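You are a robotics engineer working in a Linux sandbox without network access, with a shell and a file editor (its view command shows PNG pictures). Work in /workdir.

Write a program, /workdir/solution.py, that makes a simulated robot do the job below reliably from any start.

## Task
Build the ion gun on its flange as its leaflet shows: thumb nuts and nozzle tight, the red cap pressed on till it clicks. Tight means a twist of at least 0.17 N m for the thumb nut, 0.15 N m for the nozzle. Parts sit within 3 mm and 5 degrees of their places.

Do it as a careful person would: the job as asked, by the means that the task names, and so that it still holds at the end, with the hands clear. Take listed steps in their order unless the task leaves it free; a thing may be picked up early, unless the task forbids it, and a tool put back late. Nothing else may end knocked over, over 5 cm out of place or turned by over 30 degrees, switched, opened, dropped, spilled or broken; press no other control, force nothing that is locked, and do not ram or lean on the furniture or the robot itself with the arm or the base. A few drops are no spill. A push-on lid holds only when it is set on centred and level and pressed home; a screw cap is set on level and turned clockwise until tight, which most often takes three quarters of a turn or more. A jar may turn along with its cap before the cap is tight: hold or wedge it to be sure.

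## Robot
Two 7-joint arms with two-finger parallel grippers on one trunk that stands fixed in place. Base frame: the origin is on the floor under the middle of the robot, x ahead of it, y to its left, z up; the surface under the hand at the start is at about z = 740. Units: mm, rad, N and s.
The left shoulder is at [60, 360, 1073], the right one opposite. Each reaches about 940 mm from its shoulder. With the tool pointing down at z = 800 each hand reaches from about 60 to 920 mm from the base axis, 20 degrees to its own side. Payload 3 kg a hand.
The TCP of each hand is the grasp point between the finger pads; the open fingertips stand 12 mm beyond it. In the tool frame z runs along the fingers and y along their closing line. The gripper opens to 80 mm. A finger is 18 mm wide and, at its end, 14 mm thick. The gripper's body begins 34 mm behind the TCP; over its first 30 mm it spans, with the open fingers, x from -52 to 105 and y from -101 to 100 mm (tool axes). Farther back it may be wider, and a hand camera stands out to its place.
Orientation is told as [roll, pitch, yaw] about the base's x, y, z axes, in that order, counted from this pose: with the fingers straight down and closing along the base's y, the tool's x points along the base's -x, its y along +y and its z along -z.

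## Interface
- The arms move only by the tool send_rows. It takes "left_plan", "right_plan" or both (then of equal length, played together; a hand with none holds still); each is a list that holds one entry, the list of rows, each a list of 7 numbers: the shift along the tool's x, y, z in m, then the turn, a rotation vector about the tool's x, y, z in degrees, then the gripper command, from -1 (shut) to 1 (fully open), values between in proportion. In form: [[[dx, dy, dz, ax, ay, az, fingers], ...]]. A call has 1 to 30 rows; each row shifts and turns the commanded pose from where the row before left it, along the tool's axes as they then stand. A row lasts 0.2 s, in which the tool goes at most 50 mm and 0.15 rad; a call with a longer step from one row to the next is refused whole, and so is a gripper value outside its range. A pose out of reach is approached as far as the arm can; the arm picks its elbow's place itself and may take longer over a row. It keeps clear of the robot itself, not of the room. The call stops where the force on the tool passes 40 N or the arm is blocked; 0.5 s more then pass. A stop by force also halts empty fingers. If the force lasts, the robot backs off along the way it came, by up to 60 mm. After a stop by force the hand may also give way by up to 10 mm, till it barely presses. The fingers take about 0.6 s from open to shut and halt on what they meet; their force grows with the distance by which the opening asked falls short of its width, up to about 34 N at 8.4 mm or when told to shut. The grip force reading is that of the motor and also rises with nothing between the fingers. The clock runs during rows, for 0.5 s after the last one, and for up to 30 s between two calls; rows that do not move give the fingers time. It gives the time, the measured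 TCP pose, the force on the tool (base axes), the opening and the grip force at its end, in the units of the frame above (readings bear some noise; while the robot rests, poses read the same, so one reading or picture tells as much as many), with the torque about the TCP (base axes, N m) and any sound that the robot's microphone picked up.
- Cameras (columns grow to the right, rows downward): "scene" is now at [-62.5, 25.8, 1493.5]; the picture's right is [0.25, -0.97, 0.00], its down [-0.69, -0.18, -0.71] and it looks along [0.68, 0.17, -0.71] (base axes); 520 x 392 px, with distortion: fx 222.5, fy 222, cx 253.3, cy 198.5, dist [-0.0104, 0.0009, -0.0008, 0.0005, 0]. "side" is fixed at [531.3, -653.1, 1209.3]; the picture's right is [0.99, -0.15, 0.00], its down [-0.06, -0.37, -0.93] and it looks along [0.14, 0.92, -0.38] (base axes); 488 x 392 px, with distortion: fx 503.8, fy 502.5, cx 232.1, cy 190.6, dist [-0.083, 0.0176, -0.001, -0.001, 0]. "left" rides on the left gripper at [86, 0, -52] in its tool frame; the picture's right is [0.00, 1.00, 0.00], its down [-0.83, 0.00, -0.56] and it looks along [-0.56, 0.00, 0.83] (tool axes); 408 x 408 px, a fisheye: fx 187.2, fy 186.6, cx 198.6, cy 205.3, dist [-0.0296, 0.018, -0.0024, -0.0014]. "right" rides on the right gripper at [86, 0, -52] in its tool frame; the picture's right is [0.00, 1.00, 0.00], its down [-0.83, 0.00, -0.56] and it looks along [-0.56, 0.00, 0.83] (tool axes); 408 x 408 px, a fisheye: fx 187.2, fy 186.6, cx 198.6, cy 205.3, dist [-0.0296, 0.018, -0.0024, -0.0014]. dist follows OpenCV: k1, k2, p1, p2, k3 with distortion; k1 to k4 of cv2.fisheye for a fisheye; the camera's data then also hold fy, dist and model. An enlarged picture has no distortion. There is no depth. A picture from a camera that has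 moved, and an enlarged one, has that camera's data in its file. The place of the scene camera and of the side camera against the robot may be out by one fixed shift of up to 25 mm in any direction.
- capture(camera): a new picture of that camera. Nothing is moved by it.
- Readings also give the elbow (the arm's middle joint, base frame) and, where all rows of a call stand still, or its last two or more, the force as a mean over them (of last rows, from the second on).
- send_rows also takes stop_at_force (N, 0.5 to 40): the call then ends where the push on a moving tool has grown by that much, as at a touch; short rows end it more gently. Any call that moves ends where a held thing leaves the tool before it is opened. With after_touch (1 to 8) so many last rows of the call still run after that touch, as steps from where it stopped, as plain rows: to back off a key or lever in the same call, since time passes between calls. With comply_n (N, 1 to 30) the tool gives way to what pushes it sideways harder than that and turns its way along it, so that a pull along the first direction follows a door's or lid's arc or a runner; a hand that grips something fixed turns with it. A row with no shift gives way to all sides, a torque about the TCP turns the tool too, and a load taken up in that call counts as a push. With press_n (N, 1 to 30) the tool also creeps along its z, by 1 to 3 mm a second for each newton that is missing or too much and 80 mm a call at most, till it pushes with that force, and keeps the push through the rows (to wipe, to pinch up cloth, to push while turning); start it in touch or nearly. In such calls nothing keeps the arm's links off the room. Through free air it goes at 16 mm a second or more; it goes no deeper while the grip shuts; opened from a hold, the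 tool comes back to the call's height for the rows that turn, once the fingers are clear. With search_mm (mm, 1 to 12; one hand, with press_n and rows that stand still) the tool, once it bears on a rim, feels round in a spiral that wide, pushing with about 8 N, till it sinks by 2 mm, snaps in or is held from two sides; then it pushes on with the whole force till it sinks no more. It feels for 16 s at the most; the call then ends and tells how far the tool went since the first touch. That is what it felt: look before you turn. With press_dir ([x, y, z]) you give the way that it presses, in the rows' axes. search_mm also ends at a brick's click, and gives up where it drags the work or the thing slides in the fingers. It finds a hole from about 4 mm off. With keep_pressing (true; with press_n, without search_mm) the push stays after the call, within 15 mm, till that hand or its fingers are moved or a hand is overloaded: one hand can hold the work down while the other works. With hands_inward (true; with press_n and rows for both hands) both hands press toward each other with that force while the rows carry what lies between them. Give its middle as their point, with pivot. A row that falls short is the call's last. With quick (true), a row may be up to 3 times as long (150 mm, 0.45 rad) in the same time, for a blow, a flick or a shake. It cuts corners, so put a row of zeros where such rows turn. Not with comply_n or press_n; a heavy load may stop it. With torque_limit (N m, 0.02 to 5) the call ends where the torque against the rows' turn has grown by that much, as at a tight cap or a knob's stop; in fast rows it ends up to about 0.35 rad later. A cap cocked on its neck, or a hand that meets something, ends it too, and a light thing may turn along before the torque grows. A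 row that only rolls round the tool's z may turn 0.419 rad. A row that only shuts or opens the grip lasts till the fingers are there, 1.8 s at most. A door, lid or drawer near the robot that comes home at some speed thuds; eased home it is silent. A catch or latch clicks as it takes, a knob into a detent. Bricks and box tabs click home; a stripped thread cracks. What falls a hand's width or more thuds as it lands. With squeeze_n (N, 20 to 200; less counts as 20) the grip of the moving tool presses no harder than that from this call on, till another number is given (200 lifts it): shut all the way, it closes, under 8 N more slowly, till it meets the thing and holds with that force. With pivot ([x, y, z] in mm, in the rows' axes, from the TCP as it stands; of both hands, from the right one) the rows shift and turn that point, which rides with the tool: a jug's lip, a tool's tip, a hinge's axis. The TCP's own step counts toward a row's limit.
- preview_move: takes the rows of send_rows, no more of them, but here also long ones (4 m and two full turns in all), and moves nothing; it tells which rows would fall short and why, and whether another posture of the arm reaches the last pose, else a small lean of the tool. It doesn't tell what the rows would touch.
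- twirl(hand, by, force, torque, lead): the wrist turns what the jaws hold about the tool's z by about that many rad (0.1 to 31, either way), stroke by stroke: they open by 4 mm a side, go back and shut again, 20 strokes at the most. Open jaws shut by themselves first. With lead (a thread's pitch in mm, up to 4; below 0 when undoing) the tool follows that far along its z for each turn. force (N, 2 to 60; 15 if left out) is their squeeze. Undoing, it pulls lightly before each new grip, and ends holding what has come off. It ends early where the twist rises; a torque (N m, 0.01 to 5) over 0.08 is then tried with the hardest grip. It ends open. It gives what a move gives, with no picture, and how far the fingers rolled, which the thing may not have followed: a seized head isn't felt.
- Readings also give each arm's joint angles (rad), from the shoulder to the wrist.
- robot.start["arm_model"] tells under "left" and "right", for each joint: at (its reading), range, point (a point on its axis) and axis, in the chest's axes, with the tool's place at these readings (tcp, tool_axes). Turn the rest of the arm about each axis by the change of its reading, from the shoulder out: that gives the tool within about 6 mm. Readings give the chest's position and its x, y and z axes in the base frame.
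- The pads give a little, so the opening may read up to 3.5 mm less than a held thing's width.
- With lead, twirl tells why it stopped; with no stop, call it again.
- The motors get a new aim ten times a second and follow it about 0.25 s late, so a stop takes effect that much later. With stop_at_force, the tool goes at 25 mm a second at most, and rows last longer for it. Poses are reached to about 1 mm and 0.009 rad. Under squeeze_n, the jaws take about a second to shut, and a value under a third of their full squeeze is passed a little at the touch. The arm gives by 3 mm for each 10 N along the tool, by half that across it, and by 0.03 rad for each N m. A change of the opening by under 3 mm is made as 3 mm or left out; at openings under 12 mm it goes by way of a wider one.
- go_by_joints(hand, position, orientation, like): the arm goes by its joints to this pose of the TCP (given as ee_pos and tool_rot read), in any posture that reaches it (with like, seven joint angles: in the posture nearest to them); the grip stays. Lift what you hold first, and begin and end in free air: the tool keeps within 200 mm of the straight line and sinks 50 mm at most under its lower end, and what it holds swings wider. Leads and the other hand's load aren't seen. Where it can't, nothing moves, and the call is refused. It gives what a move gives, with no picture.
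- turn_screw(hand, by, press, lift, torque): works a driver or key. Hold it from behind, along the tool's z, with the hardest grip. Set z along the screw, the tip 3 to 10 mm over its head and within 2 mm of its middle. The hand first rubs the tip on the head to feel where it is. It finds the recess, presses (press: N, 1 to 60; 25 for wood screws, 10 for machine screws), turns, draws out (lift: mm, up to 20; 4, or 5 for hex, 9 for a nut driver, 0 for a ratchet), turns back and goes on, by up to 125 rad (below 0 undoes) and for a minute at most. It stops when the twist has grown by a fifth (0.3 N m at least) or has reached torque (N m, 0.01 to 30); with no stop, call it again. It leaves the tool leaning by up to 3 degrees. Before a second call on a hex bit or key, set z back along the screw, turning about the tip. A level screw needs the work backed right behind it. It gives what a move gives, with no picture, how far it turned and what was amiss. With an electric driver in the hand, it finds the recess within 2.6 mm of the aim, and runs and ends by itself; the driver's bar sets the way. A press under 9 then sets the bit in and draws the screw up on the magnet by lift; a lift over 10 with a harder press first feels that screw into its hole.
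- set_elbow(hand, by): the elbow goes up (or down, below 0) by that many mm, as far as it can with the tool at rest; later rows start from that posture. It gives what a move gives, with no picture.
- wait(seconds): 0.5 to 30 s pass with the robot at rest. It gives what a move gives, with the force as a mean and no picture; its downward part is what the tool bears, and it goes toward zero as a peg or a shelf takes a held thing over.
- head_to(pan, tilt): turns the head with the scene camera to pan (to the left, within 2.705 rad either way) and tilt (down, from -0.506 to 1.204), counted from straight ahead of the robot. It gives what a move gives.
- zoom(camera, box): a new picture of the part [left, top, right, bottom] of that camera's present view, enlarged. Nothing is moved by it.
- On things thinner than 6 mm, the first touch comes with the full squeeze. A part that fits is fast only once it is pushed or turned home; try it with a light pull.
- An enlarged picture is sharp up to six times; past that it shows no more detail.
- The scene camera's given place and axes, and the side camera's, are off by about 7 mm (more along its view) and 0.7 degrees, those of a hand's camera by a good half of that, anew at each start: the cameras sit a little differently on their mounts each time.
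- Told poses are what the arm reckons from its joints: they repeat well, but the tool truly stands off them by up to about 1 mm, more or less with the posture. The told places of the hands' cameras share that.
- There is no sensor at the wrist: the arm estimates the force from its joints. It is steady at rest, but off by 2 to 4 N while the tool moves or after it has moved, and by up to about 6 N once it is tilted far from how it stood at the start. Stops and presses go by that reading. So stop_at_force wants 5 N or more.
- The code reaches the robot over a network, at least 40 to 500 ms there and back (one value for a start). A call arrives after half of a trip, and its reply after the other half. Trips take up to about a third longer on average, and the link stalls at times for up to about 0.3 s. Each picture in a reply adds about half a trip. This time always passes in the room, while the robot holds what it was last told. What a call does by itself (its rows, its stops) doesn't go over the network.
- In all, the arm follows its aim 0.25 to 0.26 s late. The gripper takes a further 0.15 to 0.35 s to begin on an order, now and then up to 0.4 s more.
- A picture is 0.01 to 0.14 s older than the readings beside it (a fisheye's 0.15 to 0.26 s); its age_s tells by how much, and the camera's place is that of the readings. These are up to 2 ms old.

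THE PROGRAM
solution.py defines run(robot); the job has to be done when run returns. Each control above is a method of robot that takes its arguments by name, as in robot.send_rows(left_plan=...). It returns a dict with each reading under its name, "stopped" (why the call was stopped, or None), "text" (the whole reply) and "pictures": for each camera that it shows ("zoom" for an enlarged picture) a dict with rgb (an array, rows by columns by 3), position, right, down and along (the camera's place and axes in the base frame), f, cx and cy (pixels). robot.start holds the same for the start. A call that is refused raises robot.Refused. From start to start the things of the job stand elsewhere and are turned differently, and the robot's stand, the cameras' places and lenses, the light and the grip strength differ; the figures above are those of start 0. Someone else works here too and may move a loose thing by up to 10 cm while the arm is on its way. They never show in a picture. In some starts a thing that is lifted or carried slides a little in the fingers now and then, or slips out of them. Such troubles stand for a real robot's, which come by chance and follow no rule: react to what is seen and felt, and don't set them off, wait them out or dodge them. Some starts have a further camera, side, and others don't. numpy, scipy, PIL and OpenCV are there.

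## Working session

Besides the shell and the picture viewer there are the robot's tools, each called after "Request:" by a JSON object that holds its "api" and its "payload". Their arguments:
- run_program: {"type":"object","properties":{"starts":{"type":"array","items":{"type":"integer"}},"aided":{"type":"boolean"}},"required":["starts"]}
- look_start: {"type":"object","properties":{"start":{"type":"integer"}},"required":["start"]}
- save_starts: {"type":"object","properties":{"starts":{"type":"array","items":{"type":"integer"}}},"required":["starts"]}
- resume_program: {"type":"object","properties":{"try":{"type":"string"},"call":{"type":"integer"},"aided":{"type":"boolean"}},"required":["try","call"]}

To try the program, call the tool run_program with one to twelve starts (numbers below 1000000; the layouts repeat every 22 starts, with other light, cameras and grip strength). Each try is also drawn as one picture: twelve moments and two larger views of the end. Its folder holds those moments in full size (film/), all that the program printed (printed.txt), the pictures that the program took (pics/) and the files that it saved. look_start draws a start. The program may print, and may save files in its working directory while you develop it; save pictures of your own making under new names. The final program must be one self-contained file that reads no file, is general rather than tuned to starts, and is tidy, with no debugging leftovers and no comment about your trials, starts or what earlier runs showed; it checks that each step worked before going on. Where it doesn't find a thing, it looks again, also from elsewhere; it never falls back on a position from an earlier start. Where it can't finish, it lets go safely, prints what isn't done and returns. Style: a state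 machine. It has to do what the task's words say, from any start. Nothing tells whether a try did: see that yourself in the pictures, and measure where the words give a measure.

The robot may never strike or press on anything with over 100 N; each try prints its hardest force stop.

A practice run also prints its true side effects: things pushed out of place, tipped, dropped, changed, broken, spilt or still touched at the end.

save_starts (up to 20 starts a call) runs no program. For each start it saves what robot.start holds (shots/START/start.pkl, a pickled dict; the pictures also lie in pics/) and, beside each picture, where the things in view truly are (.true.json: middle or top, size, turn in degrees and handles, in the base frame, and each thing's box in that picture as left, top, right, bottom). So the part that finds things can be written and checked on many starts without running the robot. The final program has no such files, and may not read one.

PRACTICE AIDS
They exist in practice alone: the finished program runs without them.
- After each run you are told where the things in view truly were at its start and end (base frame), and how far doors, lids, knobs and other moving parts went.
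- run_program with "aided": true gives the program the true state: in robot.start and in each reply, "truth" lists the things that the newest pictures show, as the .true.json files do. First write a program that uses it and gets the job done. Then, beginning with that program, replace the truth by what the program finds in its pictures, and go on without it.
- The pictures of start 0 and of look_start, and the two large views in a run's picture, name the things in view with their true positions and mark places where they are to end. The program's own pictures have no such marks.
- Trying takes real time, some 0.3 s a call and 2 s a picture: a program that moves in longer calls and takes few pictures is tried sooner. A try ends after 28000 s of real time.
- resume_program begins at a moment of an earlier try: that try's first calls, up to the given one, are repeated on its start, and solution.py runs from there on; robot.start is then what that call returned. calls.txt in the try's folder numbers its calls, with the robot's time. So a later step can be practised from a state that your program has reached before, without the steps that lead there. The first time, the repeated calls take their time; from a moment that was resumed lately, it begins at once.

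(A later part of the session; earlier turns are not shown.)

```bash
cd /workdir && cat src/d_hand.py
```

```text
# --------------------------------------------------------------------------- the hands

class Trouble(Exception):
    """A step did not work; the state machine decides what to do about it."""


@dataclass(frozen=True, eq=False)
class Pose:
    """A place for the TCP. The yaw is not wrapped, as it tells which way round the wrist gets there."""
    pos: np.ndarray
    yaw: float = 0.0
    pitch: float = 0.0

    @property
    def frame(self):
        return Frame(self.pos, tool_rot(self.yaw, self.pitch))

    def shifted(self, by):
        return Pose(self.pos + by, self.yaw, self.pitch)

    def at_height(self, z):
        return self.shifted((z - self.pos[2]) * UP)

    def apart(self, other):
        return np.linalg.norm(self.pos - other.pos) + 100 * np.hypot(self.yaw - other.yaw, self.pitch - other.pitch)

    def toward(self, other, share):
        return Pose(self.pos + share * (other.pos - self.pos), self.yaw + share * (other.yaw - self.yaw),
                    self.pitch + share * (other.pitch - self.pitch))


def gripper_boxes(gap):
    """The gripper as boxes in the tool frame: rows of low and high corners. The first two are the fingertips."""
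    h = gap / 2
    finger = [[-9, h, -6, 9, h + 14, 12], [-10, h, -14, 10, h + 20, -6], [-10.5, h, -34, 10.5, h + 26, -14]]
    boxes = [box for x0, y0, z0, x1, y1, z1 in finger for box in ([x0, y0, z0, x1, y1, z1], [x0, -y1, z0, x1, -y0, z1])]
    boxes += [[-19, -102, -48, 19, 102, -34], [-23, -104, -70, 23, 104, -48], [-32, -104, -105, 32, 104, -70],
              [-52, -16, -80, -29, 16, -43], [70, -15, -70, 92, 15, -38], [86, -15, -76, 105, 15, -48],
              [20, -7, -105, 75, 7, -62], [-48, -48, -250, 48, 48, -100], [-48, -100, -150, 48, 100, -105]]
    return np.array(boxes, float)


def box_corners(boxes):
    return np.stack([boxes[:, [3 * i, 1 + 3 * j, 2 + 3 * k]] for i, j, k in product((0, 1), repeat=3)], 1)


GRIPPER_CORNERS = box_corners(gripper_boxes(0))


class Hand:
    STEP, TURN, ROLL = 45.0, 0.14, 0.415    # a row's greatest shift, turn, and pure roll
    REACH = 718.0               # from the shoulder to the wrist's middle
    POSTURE = [0.0, -0.3, 0.0, 2.45, 0.0, 1.0, -0.3]    # of the joints at rest
    WIDE = 80.0
    GIVE = 0.45                 # how far the arm yields to a newton

    def __init__(self, robot, side):
        self.robot, self.side = robot, side
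        self.outward = 1 if side == "left" else -1
        self.shoulder = np.array(robot.start["chest position"]) + (60, 360 * self.outward, 0)
        self.rest = Pose(np.array([480.0, 480.0 * self.outward, 1050.0]))
        self.lens = robot.start["pictures"][side]
        self.mount, self.gains = Frame(np.zeros(3)), np.ones(3, np.float32)
        self.reading, self.pose, self.gap = robot.start, self.rest, self.WIDE
        self.sounds = ""
        self.resync()

    @property
    def frame(self):
        rot = Rotation.from_euler("xyz", self.reading[self.side + "_tool_rot"]).as_matrix() @ TOOL_DOWN
        return Frame(np.array(self.reading[self.side + "_ee_pos"], float), rot)

    @property
    def width(self):
        return self.reading[self.side + "_width"]

    @property
    def force(self):
        return np.array(self.reading[self.side + "_ft_force"], float)

    @property
    def joints(self):
        return self.reading[self.side + "_joint angles"]

    @property
    def squeeze(self):
        return self.reading[self.side + "_gripper_force"]

    def strain(self, pose):
        """0 for a pose that the arm reaches with ease, 1 at the end of its reach or of the wrist's roll."""
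        frame = pose.frame
        behind = frame.pos - 207 * frame.axis
        home = (self.shoulder - behind) @ frame.rot
        arm = behind + 88 * frame.rot[:, :2] @ unit(home[:2]) - self.shoulder
        twist = pose.yaw - np.arctan2(arm[1], arm[0])
        twist = (twist + wrap(np.arctan2(home[1], home[0]) - twist)) * self.outward
        stretch = np.linalg.norm(arm)
        return max(0, 1 + (stretch - self.REACH) / 80, 1 + (300 - stretch) / 80, abs(twist + 0.8) - 1.55)

    def yaws(self, yaw):
        """The ways round to this yaw that are worth trying."""
        return [y for y in wrap(yaw) + 2 * np.pi * np.array([-1, 0, 1]) if -4.2 < y * self.outward < 2.6]

    def rows(self, poses, step, turn_step):
        rows, frame, start = [], self.aim, self.pose
        for end in poses:
            swing = np.hypot(end.yaw - start.yaw, end.pitch - start.pitch)
            count = int(max(np.linalg.norm(end.pos - start.pos) / step, swing / turn_step)) + 1
            for share in np.arange(1, count + 1) / count:
                goal = start.toward(end, share).frame
                change = frame.inverse() @ goal
                spin = Rotation.from_matrix(change.rot).as_rotvec(degrees=True)
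                rows.append([*(change.pos / 1000).tolist(), *spin.tolist(), self.gap / 40 - 1])
                frame = goal
            start = end
        return rows

    def still(self, count):
        return [[0.0] * 6 + [self.gap / 40 - 1]] * count

    def send(self, rows, **options):
        self.reading = self.robot.send_rows(**{self.side + "_plan": [rows]}, **options)
        self.sounds += str(self.reading.get("heard", ""))
        return self.reading["stopped"]

    def resync(self):
        """Takes the commanded pose from the measured one, after the robot has moved the tool by itself."""
        self.aim = self.frame       # rows start from this
        level = self.aim.rot @ TOOL_DOWN
        roll = self.joints[6] * self.outward
        arm = self.aim.pos - self.shoulder
        near = roll + np.arctan2(arm[1], arm[0])
        yaw = near + wrap(np.arctan2(-level[0, 1], level[1, 1]) - near)
        self.pose = Pose(self.aim.pos, yaw, np.arctan2(-level[2, 0], level[2, 2]))

    def feel(self, *poses, step=STEP, lag=8, **options):
        """Goes through the poses. Returns why the robot stopped on the way, or None."""
        rows = self.rows(poses, step, self.TURN) + self.still(2)
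        for first in range(0, len(rows), 30):
            stopped = self.send(rows[first:first + 30], **options)
            if stopped:
                self.resync()
                return stopped
        self.pose, goal = poses[-1], poses[-1].frame
        miss = self.frame.pos - goal.pos
        drift = Rotation.from_matrix(self.frame.rot @ goal.rot.T).as_rotvec()
        if np.linalg.norm(miss) > lag or np.linalg.norm(drift) > 0.08:
            self.resync()
            return "it fell short"
        self.aim = nudged(goal, np.zeros(3), 0.4 * miss, 0.3 * drift) if np.linalg.norm(miss) < 2 else goal
        return None

    def move(self, *poses, **options):
        stopped = self.feel(*poses, **options)
        if stopped:
            raise Trouble(f"the {self.side} hand was stopped: {stopped}")

    def can_move(self, *poses):
        rows = self.rows(poses, 400, 0.9)
        try:
            return "every row is in reach" in self.robot.preview_move(**{self.side + "_plan": [rows]})
        except self.robot.Refused:
            return False

    def route(self, goal, height, *onward):
        """Poses that lead to the goal at no less than this height, and let the hand go on from there; or None."""
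        up, over = (pose.at_height(max(pose.pos[2], height)) for pose in (self.pose, goal))
        easy = Pose(np.array([600.0, 220.0 * self.outward, height + 30]), (self.pose.yaw + goal.yaw) / 2)
        for path in ([up, over, goal], [up, easy, over, goal]):
            path = [b for a, b in zip([self.pose] + path, path) if b.apart(a) > 0.01] or [goal]
            if self.can_move(*path, *onward):
                return path
        return None

    def travel(self, goal, height):
        path = self.route(goal, height)
        if not path:
            raise Trouble(f"the {self.side} hand finds no way to its goal")
        self.move(*path)

    @property
    def cramped(self):
        """Whether the elbow has wandered far from its usual place."""
        return abs(self.joints[0]) > 1.1

    def park(self, height):
        if self.pose.apart(self.rest) > 5:
            self.feel(*self.route(self.rest, height) or [self.pose.at_height(max(self.pose.pos[2], height + 60))])
        if self.pose.apart(self.rest) > 5 or self.cramped:
            try:
                self.reading = self.robot.go_by_joints(hand=self.side, position=self.rest.pos.tolist(),
                                                       orientation=[0, 0, 0], like=self.POSTURE)
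            except self.robot.Refused:
                if np.linalg.norm(self.pose.pos - self.rest.pos) > 100:
                    raise
            self.resync()

    def find_hole(self):
        """Feels round with the held part, which bears on a rim, until it sinks."""
        self.send(self.still(3), press_n=8, press_dir=(-UP @ self.frame.rot).tolist(), search_mm=3)
        self.resync()

    def rolling(self, angle, step=ROLL):
        """The rows that roll the upright tool clockwise, as seen from above. They are taken as sent."""
        count = int(abs(angle) / step) + 1
        self.pose, self.aim = Pose(self.pose.pos, self.pose.yaw - angle), self.aim @ Frame(np.zeros(3), turn_z(angle))
        return [[0.0] * 5 + [float(angle / count / DEG), self.gap / 40 - 1]] * count + self.still(1)

    def gripping(self, gap):
        self.gap = float(np.clip(gap, 0, self.WIDE))
        return self.still(1)

    def sweep(self):
        """The yaw at which a stroke of the wrist best begins, and how far it can go."""
        middle = self.pose.yaw - (self.joints[6] + np.pi / 4) * self.outward
        for span in (3.7, 2.8, 1.6):
            if self.can_move(Pose(self.pose.pos, middle + span / 2), Pose(self.pose.pos, middle - span / 2)):
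                return middle + span / 2, span
        raise Trouble(f"the {self.side} wrist cannot turn here")

    def play(self, rows, **options):
        stopped = self.send(rows, **options)
        if stopped:
            self.resync()
            raise Trouble(f"the {self.side} hand was stopped: {stopped}")

    def meets_twist(self, torque):
        """Turns the held part on a little. Returns whether it resists with this torque."""
        stopped = self.send(self.rolling(0.3, 0.08), torque_limit=torque)
        if stopped:
            self.resync()
        return "torque" in str(stopped) or "twist" in str(stopped)

    @property
    def heard_click(self):
        return "snap" in self.sounds or "click" in self.sounds

    def press(self, force):
        """Pushes down, harder and harder and yielding sideways, until it clicks or takes this force. Then eases off."""
        idle = self.force
        for step in [3] + [1.3] * int(self.GIVE * force):
            aside = 0.1 * (self.force - idle) * (1, 1, 0)
            if self.heard_click or np.linalg.norm(self.force) > force \
                    or self.feel(self.pose.shifted(aside - step * UP), step=1.6, lag=30):
                break
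        self.move(replace(self.pose, pos=self.frame.pos - 0.5 * UP), step=4)

    def set_gap(self, gap, **options):
        self.send(self.gripping(gap), **options)

    def shoot(self, point, radius):
        """An enlarged picture of what lies within the radius of the point."""
        x, y, z = (self.frame @ CAMERA).local(point)
        off, lens = np.hypot(x, y), self.lens
        centre = (lens["cx"], lens["cy"]) + lens["f"] * np.arctan2(off, z) * np.array([x, y]) / max(off, 1e-6)
        half = max(34, lens["f"] * np.arctan(radius / np.hypot(off, z)))
        box = np.clip(np.r_[centre - half, centre + half], 0, np.tile(lens["rgb"].shape[1::-1], 2))
        reply = self.robot.zoom(camera=self.side, box=[int(round(edge)) for edge in box])
        return reply["pictures"]["zoom"], self.width

    def view(self, shot):
        """The shot with this camera's corrections, and with the gripper marked as unknown."""
        picture, gap = shot
        axes = Rotation.from_matrix(np.stack([picture[name] for name in ("right", "down", "along")], 1)).as_matrix()
        told = Frame(np.array(picture["position"], float), axes)
        view = View(picture["rgb"].astype(np.float32) * self.gains, told @ self.mount, picture["f"],
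                    (picture["cx"], picture["cy"]))
        boxes = gripper_boxes(gap)[:6].tolist() + [[-19, -70, -60, 19, 70, -34]]
        view.known -= view.silhouette((told @ CAMERA.inverse())(box_corners(np.array(boxes))))
        view.known[[0, -1]] = view.known[:, [0, -1]] = 0
        return view

    def look(self, point, radius):
        return self.view(self.shoot(point, radius))

    def balance(self, shots):
        """Sets the white balance and brightness by the green table."""
        pixels = np.vstack([cv2.blur(picture["rgb"], (5, 5))[::4, ::4].reshape(-1, 3) for picture, _ in shots])
        green = pixels[(np.linalg.norm(tint_of(pixels.astype(float)) - TABLE_TINT, axis=1) < 0.15) & (pixels[:, 1] > 70)]
        if len(green) > 500:
            wanted = 154 * np.exp([TABLE_TINT[0], 0, TABLE_TINT[1]]) - 4
            self.gains = (wanted / np.median(green, 0)).astype(np.float32)
```

```bash
cd /workdir && cat src/e_bench.py
```

```text
# --------------------------------------------------------------------------- the bench

def depth_inside(polygon, points):
    """How far inside a convex, counter-clockwise polygon the points are; negative outside."""
    inward = unit(np.roll(polygon, -1, 0) - polygon)[:, ::-1] * (-1, 1)
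    return (np.asarray(points)[..., :2] @ inward.T - (polygon * inward).sum(1)).min(-1)


def mosaic(views, images, points):
    """The mean of the images at each point, over the views that show it."""
    total, count = np.zeros(points.shape[:-1]), np.zeros(points.shape[:-1])
    for view, image in zip(views, images):
        uv = view.project(points)
        known = sample(view.known, uv)
        total, count = total + known * sample(image.astype(np.float32), uv), count + known
    return (total / np.maximum(count, 0.5)).astype(np.float32)


def patch_outline(mask, points):
    """The points round the mask's largest patch."""
    mask = cv2.morphologyEx(mask.astype(np.uint8), cv2.MORPH_OPEN, np.ones((5, 5), np.uint8))
    contours, _ = cv2.findContours(mask, cv2.RETR_EXTERNAL, cv2.CHAIN_APPROX_NONE)
    if not contours:
        raise Trouble("the table and its mat were not seen")
    columns, rows = max(contours, key=cv2.contourArea)[:, 0].T
    return points[rows, columns, :2].astype(np.float32)


def orientations(kind):
    """The ways that a part can lie, coarsely: first the usual ones, then those that lean on something."""
    if kind.plate:
        leans = [polar(tilt * DEG, a * DEG) for tilt in (14, 28) for a in range(0, 360, 45)]
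        return [[turn(lean) @ turn_z(spin * DEG) for lean in group for spin in range(0, 120, step)]
                for group, step in (([np.zeros(3)], 6), (leans, 12))]

    def tilted(tilts, ways):
        counts = [(tilt, max(1, round(ways * np.sin(tilt * DEG)))) for tilt in tilts if tilt <= 90 or not kind.either_way]
        return [turn_z(2 * np.pi * k / count) @ turn_y(tilt * DEG) for tilt, count in counts for k in range(count)]
    return [tilted((0, 90, 180), 1.7 * kind.shape.size), tilted((22, 45, 68, 112, 135, 158), 16)]


def best_views(shape, point, views):
    """The three views that show a shape at the point best, and their patches round it."""
    around = point + grid(*[np.array([-0.5, 0, 0.5]) * shape.radius] * 2, [0]).reshape(-1, 3)
    views = sorted((view for view in views if view.shows(around).mean() > 0.3),
                   key=lambda view: -view.scale(point) * view.shows(around).mean() ** 2)[:3]
    scale = np.clip(min((view.scale(point) for view in views), default=0), 1.5, 3.5)
    return views, [view.patch(point, shape.size + 16, scale) for view in views]


class Bench:
    """What is known of the table, the mat, the flange and the things on them."""
    AREA = (420, 1000), (-640, 800)

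    def __init__(self):
        self.flange = Frame(np.array([0, 0, 740 + MAT_HEIGHT + FLANGE_HEIGHT]))
        self.kit = self.flange      # where the flange stood at first, which tells where the mat lies
        self.table = None           # its outline
        self.loose = []             # things
        self.built = []             # the seats that are filled

    @property
    def mat(self):
        return self.kit(MAT)[:, :2]

    @property
    def mat_z(self):
        return self.kit.pos[2] - FLANGE_HEIGHT

    @property
    def table_z(self):
        return self.mat_z - MAT_HEIGHT

    @property
    def travel_z(self):
        """A height for the TCP at which a held part clears the finished gun."""
        return self.flange.pos[2] + 145

    def with_loose(self, gone, *new):
        """The bench as it would be without one thing, and with others."""
        bench = copy(self)
        bench.loose = [thing for thing in self.loose if thing is not gone] + list(new)
        return bench

    def floor(self, points, margin=0.0):
        """The height of the table or the mat under the points."""
        return np.where(depth_inside(self.mat, points) > -margin, self.mat_z, self.table_z)

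    def plane(self, z=0.0, step=2.0):
        return grid(*(np.arange(*span, step) for span in self.AREA), [z])[:, :, 0]

    def find_table(self, views):
        points = self.plane(self.table_z)
        covered = mosaic(views, [(table < 0.13) | (mat < 0.2) for table, mat in (v.ground() for v in views)], points)
        outline = cv2.convexHull(patch_outline(covered > 0.5, points))
        self.table = cv2.approxPolyDP(outline, 2, True)[:, 0].astype(float)

    def find_flange(self, views):
        """Finds the flange by its holes, in the middle of the blue mat."""
        points = self.plane(self.mat_z)
        blue = mosaic(views, [view.ground()[1] < 0.2 for view in views], points) > 0.7
        place = np.r_[cv2.minAreaRect(patch_outline(blue, points))[0], self.flange.pos[2]]
        frames = [Frame(place, turn_z(yaw * DEG)) for yaw in range(-180, 180, 3)]
        shifts = grid(np.arange(-20, 21), np.arange(-20, 21), (-6, 0, 6)).reshape(-1, 3)
        holes = place + np.array(HOLES)
        near = sorted(views, key=lambda view: -view.scale(place) * view.shows(holes).mean() ** 2)[:3]
        score, found = search(FLANGE, None, near, frames, shifts, 0.7)[0]
        if score < 10:
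            raise Trouble("the flange was not seen")
        self.flange = self.kit = Frame(np.r_[found.pos[:2], place[2]], found.rot)

    def seated(self, seat, height=None):
        """A part's frame at its seat, or over it at this height."""
        return self.flange @ Frame(np.r_[seat.at, seat.home if height is None else height])

    def covers(self):
        return [(FLANGE, self.flange)] + [(seat.kind.shape, self.seated(seat)) for seat in self.built]

    def fixtures(self):
        return self.covers() + [(FITTINGS, self.kit)]

    def obstacles(self, near, without=None):
        """Points on all that stands round a place, the mat's edges included."""
        corners = self.kit(MAT)
        points = [np.linspace(a, b, 200) for a, b in zip(corners, np.roll(corners, 1, 0))]
        points += [frame(shape.skin) for shape, frame in self.fixtures()]
        points = np.vstack(points + [thing.skin for thing in self.loose if thing is not without])
        return points[np.linalg.norm(points[:, :2] - near[:2], axis=1) < 150]

    def masked(self, view):
        """The view without the gun and the mat's fittings."""
        return view.without(view.silhouette([frame(hull) for shape, frame in self.fixtures() for hull in shape.hulls]))

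    def off_table(self, view):
        return depth_inside(self.table, view.floor_points(self.table_z)) < 3

    def wary(self, view):
        """The view with little trust in the mat's label, and in what is seen past the table's edge."""
        depth = depth_inside(self.kit(LABEL)[:, :2], view.floor_points(self.mat_z))
        return view.without(np.where(np.abs(depth) < 1.5, 0.9, 0.7 * ((depth > 0) | self.off_table(view))))

    def seeds(self, kind, views, points):
        """The places where the views agree that there is enough of this kind's colour."""
        shape = kind.shape
        width = 56 if kind.plate else min(2 * shape.radius, max(shape.height, 1.4 * shape.radius))
        step = points[1, 0, 0] - points[0, 0, 0]
        points, floor = points.copy(), self.floor(points)
        masses, lifts = [], np.array([shape.height / 2, min(shape.radius, 12.0)])
        for lift in lifts:
            points[..., 2] = floor + lift
            evidence = (np.maximum(view.evidence(kind.colour), 0) for view in views)
            mass = mosaic(views, evidence, points) * (depth_inside(self.table, points) > 3)
            masses.append(cv2.GaussianBlur(mass, (0, 0), 0.25 * width / step, borderType=cv2.BORDER_CONSTANT))
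        points[..., 2], mass = floor + lifts[np.argmax(masses, 0)], np.max(masses, 0)
        window = np.ones((int(0.7 * width / step) * 2 + 1,) * 2, np.uint8)
        peaks = (mass >= cv2.dilate(mass, window)) & (mass > 0.3)
        return points[peaks][np.argsort(-mass[peaks])]

    def fit(self, kind, seed, views):
        """The pose near the seed in which this kind explains the views best, or None."""
        shape = kind.shape
        views, patches = best_views(shape, seed, views)
        if not views:
            return None
        offsets = np.arange(-1, 1.01, 0.1) * np.clip(0.6 * shape.size, 4, 18)
        edge = depth_inside(self.mat, seed)
        levels = [0.0] if edge < -shape.size - 5 else [MAT_HEIGHT] if edge > shape.size else [0, 4, 8, MAT_HEIGHT]
        best = None
        for rots in orientations(kind):
            frames = [Frame(np.r_[(seed - rot @ shape.middle)[:2], self.table_z - (shape.corners @ rot[2]).min()], rot)
                      for rot in rots]
            coarse = search(shape, kind.colour, views, frames, grid(offsets, offsets, levels).reshape(-1, 3),
                            0.7 if kind.plate else np.clip(20 / shape.size, 1.35, 1.6))
            things = [self.polish(kind, frame, patches) for _, frame in coarse[:4]]
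            best = max(things + [best] * bool(best), key=lambda thing: thing.score)
            if best.match > 0.85 or best.score < 0:
                break
        return best

    def polish(self, kind, frame, views):
        """Refines a pose. One that rests flat or on its side is preferred to one that leans."""
        shape = kind.shape

        def settled(start, leeway, reaches):
            def place(values, _=None):
                return nudged(start, shape.middle, values[:3], values[3:])
            found = place(refine(shape, views, place, leeway, reaches))
            score, match = judge(shape, kind.colour, views, found)
            corners = found(shape.corners)
            gap = (corners[:, 2] - self.floor(corners, -1.5)).min()
            return Thing(kind, found, score - 4 * max(0, abs(gap) - 1.5), match)

        best = settled(frame, [3, 3, 2, 0.3, 0.3, 0.3], (2.5, 1.8, 1.2, 0.8, 0.6))
        frame = best.frame
        lean = wrap(frame.tilt, np.pi / 2)
        if abs(lean) < 15 * DEG:
            frame = nudged(frame, shape.middle, np.zeros(3), lean * unit(np.cross(frame.axis, UP)))
            frame = frame.shifted((self.floor(best.middle) - frame(shape.corners)[:, 2].min()) * UP)
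            resting = settled(frame, [2, 2, 0.3, 1e-4, 1e-4, 0.3], (1.5, 1.0, 0.6))
            if resting.score > 0.93 * best.score:
                best = resting
        if kind.either_way and best.frame.axis[2] < 0:
            best.frame = Frame(best.frame((0, 0, shape.height)), best.frame.rot @ turn_y(np.pi))
        return best

    def detect(self, views, kinds, points, expected=(), others=(), doubted=()):
        """The things that the views show over a grid of points.

        Those `expected` are first tried where they were, and those `doubted` are weighed
        against what else is found; `others` are known and left out.
        """
        def worth(thing):
            near = [view for view in views if view.frames(thing.middle)]
            return judge(thing.kind.shape, thing.kind.colour, near, thing.frame)[0] if near else 0

        def seen_again(thing):
            patches = best_views(thing.kind.shape, thing.middle, views)[1]
            return self.polish(thing.kind, thing.frame, patches) if patches else None

        def explain(thing):
            hulls = [thing.frame(hull) for hull in thing.kind.shape.hulls]
            for k, view in enumerate(views):
                mask = cv2.dilate(view.silhouette(hulls), np.ones((5, 5), np.uint8))
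                views[k], seeding[k] = view.without(mask), seeding[k].without(mask)

        def take_best(trials, least_match):
            trials = [(worth(trial), trial) for trial in trials if trial and trial.match > least_match]
            for score, trial in sorted(trials, key=lambda item: -item[0]):
                inside = trial.middle + 0.6 * (trial.skin - trial.middle)
                if trial.score > 22 and worth(trial) > max(0.5 * score, 8) \
                        and not any(thing.contains(inside) for thing in things):
                    things.append(trial)
                    explain(trial)

        views, things = [self.masked(view) for view in views], []
        seeding = [view.without(self.off_table(view)) for view in views]
        views = [self.wary(view) for view in views]
        for other in others:
            explain(other)
        hints = [seen_again(thing) for thing in [*expected, *doubted]]
        take_best(hints[:len(expected)], 0.75)
        for group in ([kind for kind in kinds if kind.plate], [kind for kind in kinds if not kind.plate]):
            trials = [self.fit(kind, seed, views) for kind in group for seed in self.seeds(kind, seeding, points)]
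            take_best(trials + [hint for hint in hints if hint and hint.kind in group and hint not in things], 0.35)
        return things

    def confirm(self, thing, view):
        """The small level shift that brings a thing to where the view shows it; None if it isn't there."""
        shape, views = thing.kind.shape, [self.wary(self.masked(view))]
        covers = [(other.kind.shape, other.frame) for other in self.loose
                  if other is not thing and np.linalg.norm(other.middle - thing.middle) < 100]

        def place(values, _=None):
            return thing.frame.shifted(np.r_[values, 0])
        shift = refine(shape, views, place, [2, 2], (2, 1.2, 0.8, 0.6), covers)
        match = judge(shape, thing.kind.colour, views, place(shift), covers)[1]
        return np.r_[shift, 0] if match > 0.55 * thing.match and np.linalg.norm(shift) < 3 else None

    def sight_flange(self, view, covers=()):
        """Follows the flange, which can shift and turn a little between its blocks."""
        covers = self.covers()[1:] + list(covers)

        def settled(start):
            def place(values, _=None):
                return nudged(start, np.zeros(3), np.r_[values[:2], 0], values[2] * UP)
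            found = place(refine(FLANGE, [view], place, [1.5, 1.5, 0.02], (1.8, 1.2, 0.8, 0.6), covers))
            return judge(FLANGE, None, [view], found, covers)[1], found

        match, found = settled(self.flange)
        if match < 0.6:
            frames = [self.flange @ Frame(np.zeros(3), turn_z(yaw * DEG)) for yaw in np.arange(-28, 28.1, 1.4)]
            shifts = grid(*[np.arange(-4, 4.1, 0.5)] * 2, [0]).reshape(-1, 3)
            match, found = settled(search(FLANGE, None, [view], frames, shifts, 1.5, covers)[0][1])
        if match > 0.45:
            self.flange = found
        return match > 0.45

    def rise(self, seat, views):
        """How far over its seat the views show the part; None if they don't show it."""
        shape, colour, covers = seat.kind.shape, seat.kind.colour, self.covers()
        shifts = np.outer(np.arange(-2, seat.entry - seat.home + 3, 0.4), UP)
        start = search(shape, colour, views, [self.seated(seat)], shifts, 2.0, covers)[0][1]

        def place(values, _=None):
            return nudged(start, np.zeros(3), values[:3], values[3] * UP)
        found = place(refine(shape, views, place, [0.3, 0.3, 2, 0.01], (1.2, 0.8, 0.6), covers))
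        match = judge(shape, colour, views, found, covers)[1]
        return self.flange.local(found.pos)[2] - seat.home if match > 0.4 else None

    def is_bare(self, spot, radius, view, carried):
        """Whether the view shows nothing but the mat and known things within the radius of the spot."""
        hulls = [thing.frame(hull) for thing in self.loose + [carried] for hull in thing.kind.shape.hulls]
        margin = np.ones((int(6 * view.scale(spot)) + 1,) * 2, np.uint8)
        unexplained = cv2.erode(self.masked(view).without(view.silhouette(hulls)).known, margin)
        near = np.linalg.norm((view.floor_points(self.mat_z) - spot)[..., :2], axis=2) < radius
        return (unexplained * near * (np.minimum(*view.ground()) > 0.25)).sum() < 60 * view.scale(spot) ** 2


def measure_held(hand, kind, held):
    """Looks at the part in the fingers, which was taken at `held`. Returns its frame in the tool's.

    One picture tells little about depth, so a part that has moved is taken to have slid downward.
    """
    shape, tool = kind.shape, hand.frame
    expected = tool @ held
    views = [hand.look(expected(shape.middle), shape.size + 9)]
    ray, closing = unit(expected(shape.middle) - views[0].frame.pos), tool.rot[:, 1]
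    axes, pinched = np.stack([np.cross(closing, UP), closing, UP]), expected.local(tool((0, 0, 6)))

    def settled(start, leeway):
        def moved(values):
            return nudged(start, pinched, values[:3] @ axes, values[3] * start.axis + values[4] * closing)

        def place(values, _=None):
            return moved(values).shifted(values[5] * ray)
        values = refine(shape, views, place, leeway, (1.5, 1.0, 0.6, 0.4))
        return *judge(shape, kind.colour, views, place(values)), moved(values)

    score, match, found = settled(expected, [0.1, 0.2, 1.0, 0.05, 0.01, 3])
    swung = [nudged(expected, pinched, np.zeros(3), angle * DEG * closing) for angle in range(-24, 25, 4)]
    shifts = np.outer(np.arange(-10, 5, 0.25), UP)
    slid = search(shape, kind.colour, views, swung, shifts, np.clip(40 / shape.size, 1.2, 4))[0][1]
    other = settled(slid, [0.1, 0.2, 2, 0.1, 0.1, 3])
    if other[0] > 1.1 * score:
        score, match, found = other
    if match < 0.4:
        raise Trouble(f"the {kind.name} is not seen in the fingers")
    return tool.inverse() @ found


MOUNT_LEEWAY = np.array([20, 20, 10, 0.2, 6, 6, 6, 0.02, 0.02, 0.02])


def corrections(flange, values):
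    """The flange and the camera's mount that ten values stand for."""
    return Frame(flange.pos + values[:3], turn_z(values[3]) @ flange.rot), Frame(values[4:7], turn(values[7:]))


def misplaced(flange, values, view):
    """Where the flange seems to be to a view that lacks the correction of its mount."""
    flange, mount = corrections(flange, values)
    return view.frame @ mount.inverse() @ view.frame.inverse() @ flange


def calibrate(hand, bench, shots):
    """Finds how the camera sits on its mount from pictures of the flange's holes. Returns the flange's frame."""
    hand.mount = Frame(np.zeros(3))
    start, marks = bench.flange, FLANGE.points[::8]
    offsets = np.arange(-21, 21.1, 0.7)
    views, sightings = [], []
    for view in map(hand.view, shots):
        frames = [Frame(start.pos + nearer * unit(view.frame.pos - start.pos), turn_z(yaw * DEG) @ start.rot)
                  for yaw in (-3, 0, 3) for nearer in range(-24, 25, 6)]
        _, rough = search(FLANGE, None, [view], frames, grid(offsets, offsets, [0.0]).reshape(-1, 3), 1.0)[0]

        def free(values, _=None):
            return nudged(rough, np.zeros(3), values[:3], values[3:])
        seen = free(refine(FLANGE, [view], free, [5, 5, 5, 0.01, 0.01, 0.05], (2.5, 2, 1.2, 0.8)))
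        if judge(FLANGE, None, [view], seen)[1] > 0.5:
            views.append(view)
            sightings.append(view.project(seen(marks)))
    if len(views) < 4:
        raise Trouble(f"the {hand.side} camera did not see the flange well")

    def misses(values):
        return np.concatenate([(view.project(misplaced(start, values, view)(marks)) - uv).ravel()
                               for view, uv in zip(views, sightings)] + [values / MOUNT_LEEWAY])
    first = least_squares(misses, 0 * MOUNT_LEEWAY, x_scale=MOUNT_LEEWAY, loss="soft_l1").x
    values = first + refine(FLANGE, views, lambda more, view: misplaced(start, first + more, view), MOUNT_LEEWAY,
                            (1.2, 0.8, 0.6))
    if np.median([judge(FLANGE, None, [view], misplaced(start, values, view))[1] for view in views]) < 0.5:
        raise Trouble(f"the {hand.side} camera's pictures of the flange do not agree")
    flange, hand.mount = corrections(start, values)
    return flange
```

```bash
cd /workdir && cat src/g_job.py
```

```text
# --------------------------------------------------------------------------- the job

TOUCH = 15          # the force that ends a guarded move
FIRM_PUSH = 34      # the hardest push on the cap
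PITCH = 1.0         # of the threads


class Job:
    """The state machine. Each state is a method that returns the next one, or None at the end."""
    SETBACKS, SURVEYS, MOVES = 10, 3, 10    # at the most, for one part

    def __init__(self, robot):
        self.robot, self.bench = robot, Bench()
        self.hands = [Hand(robot, "left"), Hand(robot, "right")]
        self.hand = self.hands[0]       # the one at work; the other is parked
        self.thing = self.plan = None
        self.lost_at = None             # about where a thing went astray
        self.held_at = None             # where the fingers last felt the part
        self.bad_takes = []             # poses in which they failed to get it
        self.calibrated = self.holding = False
        self.at_seat = self.fast = False    # whether the part was left at its seat, and made fast there
        self.rise = 0.0                 # how far over its seat it was last seen
        self.setbacks = self.surveys = self.moves = 0

    @property
    def to_do(self):
        return LEAFLET[len(self.bench.built):]

    @property
    def seat(self):
        return self.to_do[0]

    @property
    def kinds(self):
        return list(dict.fromkeys(seat.kind for seat in self.to_do))

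    def run(self, state):
        while state:
            try:
                state = state()
            except (Trouble, self.robot.Refused) as trouble:
                print(f"Setback: {trouble}")
                self.setbacks += 1
                state = self.recover if self.setbacks <= self.SETBACKS + 3 else None
        self.report()

    # ---- helpers

    def use(self, hand):
        for other in self.hands:
            if other is not hand:
                other.park(self.bench.travel_z)
        self.hand = hand

    def nearest_hand(self, point):
        pose = Pose(point + 100 * UP)
        return min(self.hands, key=lambda hand: max(hand.strain(pose), 0.5) + 0.3 * (hand is not self.hand))

    def views_of(self, point, radius, distance=175):
        self.use(self.nearest_hand(point))
        views = spread_views(self.hand, self.bench, point, radius, 3, distance)
        if len(views) < 2:
            raise Trouble("found no way to look at a place from two sides")
        return views

    def look_round(self, point, radius, distance, doubted=()):
        """Looks at a place from several sides, and renews what is known of the things there."""
        bench = self.bench
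        views = self.views_of(point, radius + 22, distance)
        near = [thing for thing in bench.loose if np.linalg.norm((thing.middle - point)[:2]) < radius]
        others = [thing for thing in bench.loose if thing not in near]
        offsets = np.arange(-radius, radius + 1, 1.0 if radius < 80 else 2.0)
        found = bench.detect(views, self.kinds, point + grid(offsets, offsets, [0])[:, :, 0], near, others, doubted)
        bench.loose = others + found
        return found

    def feasible(self, plans):
        """The first plan that its arm can follow from end to end, and that has not failed already."""
        height = self.bench.travel_z
        for plan in islice(plans, 30):
            if all(plan.take.apart(pose) > 20 for pose in self.bad_takes):
                self.use(plan.hand)
                onward = plan.take.at_height(height), plan.put.at_height(height), plan.put
                if plan.hand.route(plan.take, height, *onward):
                    return plan
        return None

    def lift(self):
        """Takes the hand straight up, slowly at first."""
        hand, height = self.hand, self.bench.travel_z
        if hand.pose.pos[2] < height - 20:
            hand.move(hand.pose.shifted(16 * UP), step=8.1)
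        hand.move(hand.pose.at_height(max(hand.pose.pos[2], height)))
        if np.linalg.norm(hand.frame.pos - hand.aim.pos) > 1.5:
            hand.resync()

    def check_grip(self):
        name, width = self.plan.thing.kind.name, self.hand.width
        if not -3.5 < width - self.plan.width < 1.5:
            raise Trouble(f"the fingers are {width:.1f} mm apart, which doesn't fit the {name}")
        self.held_at = self.hand.frame.pos

    def let_go(self, slack):
        self.hand.set_gap(self.plan.width + slack)
        self.holding = False
        self.lift()

    def report(self):
        for seat in self.to_do:
            print(f"Not done: {seat.kind.name}")
        if not self.to_do:
            print("The ion gun is built.")

    # ---- finding the parts

    def survey(self):
        """Photographs the whole bench, from other places each time."""
        bench, shots = self.bench, {}
        self.surveys += 1
        ahead, aside = [(0, 0), (40, 60), (-30, -50)][(self.surveys - 1) % 3]
        for hand, stations in zip(self.hands, ((160, 320, 480, 640), (0, -160, -320, -480))):
            self.use(hand)
            shots[hand] = []
            for y in np.array(stations) + aside:
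                hand.gap = hand.WIDE
                path = hand.route(Pose(np.array([630.0 + ahead, y, 1020]), 0, 0.1), bench.travel_z)
                if path:
                    hand.move(*path)
                    shots[hand] += [hand.shoot(np.array([x, y + side, bench.mat_z]), radius)
                                    for x, radius in ((575, 135), (795, 135)) for side in (-80, 80)]
            hand.balance(shots[hand])
        if not self.calibrated:
            bench.find_flange([hand.view(shot) for hand in self.hands for shot in shots[hand]])
            self.calibrate()
        views = [hand.view(shot) for hand in self.hands for shot in shots[hand]]
        bench.find_table(views)
        bench.loose = bench.detect(views, self.kinds, bench.plane(), bench.loose)
        return self.choose

    def calibrate(self):
        bench = self.bench
        for hand in sorted(self.hands, key=lambda hand: -hand.strain(Pose(bench.flange.pos + 100 * UP))):
            self.use(hand)
            shots = []
            for pose in telling_viewpoints(hand, bench, 8):
                path = hand.route(pose, bench.flange.pos[2] + LOOK_HEIGHT)
                if path:
                    hand.move(*path)
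                    shots.append(hand.shoot(bench.flange.pos, 70))
            bench.flange = bench.kit = calibrate(hand, bench, shots)
        self.calibrated = True

    def choose(self):
        """Picks the thing to work on: of the kind that is due, and as easy to take as can be."""
        if not self.to_do:
            return self.finish
        things = [thing for thing in self.bench.loose if thing.kind is self.seat.kind]
        if not things:
            return self.search
        if self.thing not in things or self.thing.failures > min(thing.failures for thing in things):
            self.thing = max(things, key=lambda thing: thing.match - 0.2 * thing.frame.tilt - thing.failures)
        return self.decide if self.thing.inspected else self.inspect

    def search(self):
        """Looks for a missing part: where one went astray, among the doubtful things, then everywhere."""
        if self.lost_at is not None:
            point, self.lost_at = self.lost_at, None
            self.look_round(np.r_[point[:2], self.bench.mat_z], 115, 240)
            return self.choose
        loose, wanted = self.bench.loose, [seat.kind for seat in self.to_do]
        surplus = [thing for thing in loose if not thing.inspected
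                   and sum(other.kind is thing.kind for other in loose) > wanted.count(thing.kind)]
        if surplus:
            self.thing = min(surplus, key=lambda thing: thing.match + (thing.kind.colour != self.seat.kind.colour))
            return self.inspect
        return self.survey if self.surveys < self.SURVEYS else self.finish

    def inspect(self):
        """Has a close look at the chosen thing, to be sure what it is and how it lies."""
        bench, old = self.bench, self.thing
        bench.loose.remove(old)
        self.lost_at = old.middle
        found = self.look_round(old.middle, max(32, old.kind.shape.size), 175, [old])
        away = [np.linalg.norm((thing.middle - old.middle)[:2]) for thing in found]
        for thing, distance in zip(found, away):
            thing.inspected = distance < 20
        same = [k for k, thing in enumerate(found) if thing.kind is old.kind]
        if same:
            self.thing = found[min(same, key=away.__getitem__)]
            self.thing.failures, self.thing.turns_left = old.failures, old.turns_left
        elif old.match > 0.6 and not any(thing.inspected for thing in found):
            return self.search
        self.lost_at = None
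        return self.choose

    # ---- handling them

    def decide(self):
        """Plans the next step with the thing. With no good way to take it, a neighbour is moved or any grip is tried."""
        hands, bench, thing, seat = self.hands, self.bench, self.thing, self.seat
        self.moves += 1
        if self.moves > self.MOVES + self.setbacks:
            return self.finish
        for turns_left in sorted({thing.turns_left - 1, 2}):
            self.plan = self.feasible(plans_toward(hands, bench, thing, seat, turns_left))
            if self.plan:
                return self.take
        near = neighbours(bench, thing)
        in_the_way = [other for other in near if any(plans_toward(hands, bench.with_loose(other), thing, seat))]
        if thing.failures or not in_the_way:
            self.plan = self.feasible(moving_plans(hands, bench, thing, hands, anyhow=True))
        for other in () if self.plan else in_the_way + near:
            if not other.inspected:
                self.thing = other
                return self.inspect
            self.plan = self.feasible(moving_plans(hands, bench, other, hands))
            if self.plan:
                break
        if not self.plan:
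            thing.failures += 1
            self.bad_takes.clear()
            raise Trouble(f"found no way to take the {thing.kind.name}")
        return self.take

    def take(self):
        bench, plan, hand = self.bench, self.plan, self.hand
        thing = self.thing = plan.thing
        hand.gap = plan.gap
        hand.travel(plan.take.shifted((thing.skin[:, 2].max() + 28 - plan.take.pos[2]) * UP), bench.travel_z)
        shift = bench.confirm(thing, hand.look(thing.middle, thing.kind.shape.size + 10))
        if shift is None:
            raise Trouble(f"the {thing.kind.name} is no longer where it was")
        self.bad_takes.append(plan.take)
        hand.move(plan.take.shifted(shift), step=8, stop_at_force=TOUCH)
        hand.set_gap(0, squeeze_n=200)
        if not plan.by_sides and hand.width > 6:
            plan.width = hand.width     # the part may have turned in the fingers
        self.check_grip()
        self.bad_takes.pop()
        seen = hand.frame.inverse() @ thing.frame.shifted(shift)
        plan.held = squared(thing.kind, seen) if plan.by_sides else seen
        self.holding, self.thing = True, None
        bench.loose.remove(thing)
        self.lift()
        self.check_grip()
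        return self.aim if plan.seat else self.set_down

    def set_down(self):
        bench, plan, hand = self.bench, self.plan, self.hand
        kind, back = plan.thing.kind, plan.put is plan.take
        hand.travel(plan.put.at_height(bench.travel_z), bench.travel_z)
        self.check_grip()
        spot = np.r_[(plan.put.frame @ plan.held)(kind.shape.middle)[:2], bench.mat_z]
        radius, carried = kind.shape.size + 16, Thing(kind, hand.frame @ plan.held)
        if not back and not bench.is_bare(spot, radius, hand.look(spot, radius + 10), carried):
            self.lost_at = spot
            raise Trouble("the spot for setting down is no longer free")
        hand.move(plan.put.shifted(18 * UP))
        self.check_grip()
        hand.feel(plan.put, step=4, stop_at_force=8)
        self.thing = replace(at_rest(bench, kind, hand.frame @ plan.held), match=1.0, failures=plan.thing.failures,
                             turns_left=plan.turns_left)
        bench.loose.append(self.thing)
        self.let_go(LET_GO if back else 14)
        return self.inspect if self.lost_at is None else self.search

    # ---- building

    def over_seat(self, height):
        """The pose that holds the part upright over its seat, with its foot at this height."""
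        plan, flange = self.plan, self.bench.flange
        yaw = plan.put.yaw
        if plan.seat.kind.plate:
            heading = (upright_at(plan.held, flange.pos, yaw).frame @ plan.held).heading
            yaw += wrap(flange.heading - heading, 120 * DEG)
        return upright_at(plan.held, self.bench.seated(plan.seat, height).pos, yaw)

    def lowest_foot(self):
        """The least height of the held part's foot at which the hand still clears the rods."""
        tips = self.over_seat(0).frame(box_corners(gripper_boxes(self.plan.width)[:2]))[..., 2].min()
        return self.seat.lowest + self.bench.flange.pos[2] - tips

    def foot(self):
        """The height of the held part's foot over the flange."""
        return self.bench.flange.local(self.hand.frame(self.plan.held.pos))[2]

    def lower(self, height):
        """Goes straight down until the part's foot is at this height, or is held up."""
        hand = self.hand
        hand.feel(hand.pose.at_height(self.over_seat(height).pos[2]), step=4, lag=12, stop_at_force=TOUCH)
        self.check_grip()

    def sight_part(self):
        """How far over its seat the hand's camera shows the part from where it is; None if it doesn't."""
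        bench, seat = self.bench, self.seat
        return bench.rise(seat, [self.hand.look(bench.seated(seat).pos + 10 * UP, seat.kind.shape.size + 18)])

    def aim(self):
        """Measures the flange and the part in the fingers, both with the arm as it will come down."""
        bench, plan, hand, seat = self.bench, self.plan, self.hand, self.seat
        hand.travel(plan.put.at_height(bench.travel_z), bench.travel_z)
        self.check_grip()
        if not bench.sight_flange(hand.look(bench.flange.pos, 62), [(seat.kind.shape, hand.frame @ plan.held)]):
            print("The flange is hard to see from here.")
        top = max([ROD_TOP] + [other.home + other.kind.shape.height for other in bench.built])
        self.at_seat, self.rise = True, seat.entry - seat.home
        hand.move(self.over_seat(top + 12))
        self.check_grip()
        plan.held = measure_held(hand, seat.kind, plan.held)
        lowest = self.over_seat(max(seat.home, self.lowest_foot()))
        if room(bench, lowest, plan.width + LET_GO, bench.obstacles(lowest.pos), lifts=range(0, 90, 10)) <= 0:
            raise Trouble(f"the {seat.kind.name} has slid too far in the fingers")
        hand.move(self.over_seat(top + 6), step=15)
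        hand.move(self.over_seat(seat.entry + 3), step=15, stop_at_force=TOUCH)
        return self.insert

    def insert(self):
        """Brings the part down onto its mate, as far as the hand can go."""
        hand, seat = self.hand, self.seat
        end = max(seat.home + max(0.3, seat.driven - 1.2), self.lowest_foot())
        hand.sounds = ""
        self.lower(end)
        if self.foot() > max(end + 2.5, seat.entry - 3):
            hand.find_hole()
            self.lower(end)
        if self.foot() > end + 3.2:
            raise Trouble(f"the {seat.kind.name} did not go on")
        if seat.driven:
            return self.press if seat.clicks else self.tighten
        self.let_go(LET_GO)
        return self.verify

    def tighten(self):
        """Screws the part down, stroke by stroke, until the wrist has twice felt the twist that is asked.

        Each time the fingers then turn on until they slip; their squeeze is limited to spare the thread.
        """
        bench, plan, hand, seat = self.bench, self.plan, self.hand, self.seat
        rise, felt = min(self.rise + 0.5, seat.driven), []
        start, span = hand.sweep()
        self.holding = False
        while not self.fast and len(felt) < 7:
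            centred = Pose(bench.seated(seat, seat.home + max(rise, 0) + seat.tips[0] + 11.5).pos, hand.pose.yaw)
            if not hand.gap and (hand.pose.apart(centred) > 4 or not 0 < start - hand.pose.yaw < span - 1):
                hand.set_gap(plan.width + 8)
            if hand.gap:
                if hand.pose.apart(centred) > 1.1:
                    hand.move(centred, step=4)
                hand.play(hand.rolling(hand.pose.yaw - start) + hand.gripping(0), squeeze_n=32)
            self.check_grip()
            if rise < 0:
                felt.append(hand.meets_twist(1.1 * seat.twist))
            angle, step = (0.6, 0.13) if any(felt[-1:]) else (hand.pose.yaw - start + span, hand.ROLL)
            hand.play(hand.rolling(angle, step) + hand.gripping(plan.width + 8))
            rise -= PITCH * angle / (2 * np.pi)
            self.fast = sum(felt[-3:]) > 1
        self.lift()
        return self.verify

    def press(self):
        """Presses the held part on, no harder than the fingers can without slipping."""
        hand = self.hand
        hand.press(min(FIRM_PUSH, 0.85 * hand.squeeze))
        self.fast = hand.heard_click
        self.let_go(LET_GO)
        return self.verify

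    def push_home(self):
        """Presses on the top of a part that has not clicked yet."""
        bench, seat = self.bench, self.seat
        top = bench.seated(seat, seat.home + seat.driven + seat.kind.shape.height).pos
        for hand, pose in pushing_poses(self.hands, bench, top)[self.setbacks // 2:]:
            self.use(hand)
            if hand.route(pose.at_height(bench.travel_z), bench.travel_z, pose.shifted(-20 * UP)):
                break
        else:
            raise Trouble(f"found no way to press on the {seat.kind.name}")
        hand.set_gap(0)
        hand.travel(pose.at_height(bench.travel_z), bench.travel_z)
        hand.move(pose.shifted(4 * UP), step=15, stop_at_force=TOUCH)
        hand.move(pose, step=2)
        hand.press(FIRM_PUSH)
        self.fast = hand.heard_click
        self.lift()
        hand.set_gap(hand.WIDE)
        return self.verify

    def verify(self):
        """Checks that the part sits on its seat; in doubt, from several sides."""
        bench, seat = self.bench, self.seat
        name, self.rise = seat.kind.name, self.sight_part()
        if self.rise is None or abs(self.rise) > 1.5:
            views = self.views_of(bench.seated(seat).pos + 10 * UP, seat.kind.shape.size + 40)
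            self.rise = bench.rise(seat, views)
        if self.rise is None:
            self.at_seat, self.fast, self.lost_at = False, False, bench.flange.pos
            raise Trouble(f"the {name} is not on its seat")
        if self.rise > 2 or (seat.driven and not self.fast):
            self.setbacks += 1
            print(f"The {name} is not home yet.")
            if self.setbacks > self.SETBACKS:
                return self.finish
            return self.push_home if seat.clicks and self.rise < seat.driven + 2 else self.regrip
        bench.built.append(seat)
        print(f"Fitted: {name}")
        self.at_seat = self.fast = False
        self.setbacks = self.surveys = self.moves = 0
        self.bad_takes.clear()
        if self.hand.cramped:
            self.hand.park(bench.travel_z)
        return self.choose

    def regrip(self):
        """Takes hold of a part that sits on its mate, but is not home."""
        plan, seat = self.plan, self.seat
        self.use(plan.hand)
        hand, pose = self.hand, self.over_seat(max(seat.home + self.rise, self.lowest_foot()))
        hand.gap = plan.width + LET_GO
        hand.travel(pose.at_height(self.bench.travel_z), self.bench.travel_z)
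        hand.move(pose, step=8, stop_at_force=TOUCH)
        hand.set_gap(0)
        self.check_grip()
        self.holding, self.fast = True, False
        return self.tighten if seat.twist else self.insert

    # ---- setbacks, and the end

    def recover(self):
        """Gets the hand clear after a setback, and goes on from how things then stand."""
        hand, plan = self.hand, self.plan
        if self.holding and hand.width < 3:
            print(f"The {plan.thing.kind.name} has slipped out of the fingers.")
            self.holding, self.lost_at = False, (self.held_at + hand.frame.pos) / 2
        if not self.holding and not hand.gap:
            hand.set_gap(max(hand.width, plan.width) + LET_GO)
        self.lift()
        giving_up = self.setbacks > self.SETBACKS
        if self.holding:
            if plan.seat and self.setbacks % 2 and not giving_up:
                return self.aim
            self.plan, self.at_seat = replace(plan, put=plan.take, seat=None, width=hand.width), False
            return self.set_down
        if giving_up:
            return self.finish
        if self.at_seat:
            return self.verify
        if self.bench.table is None:
            return self.survey
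        if self.lost_at is not None:
            return self.search
        return self.inspect if self.thing in self.bench.loose else self.choose

    def finish(self):
        for hand in self.hands:
            hand.park(self.bench.travel_z)
        return None


def run(robot):
    job = Job(robot)
    job.run(job.survey)
```

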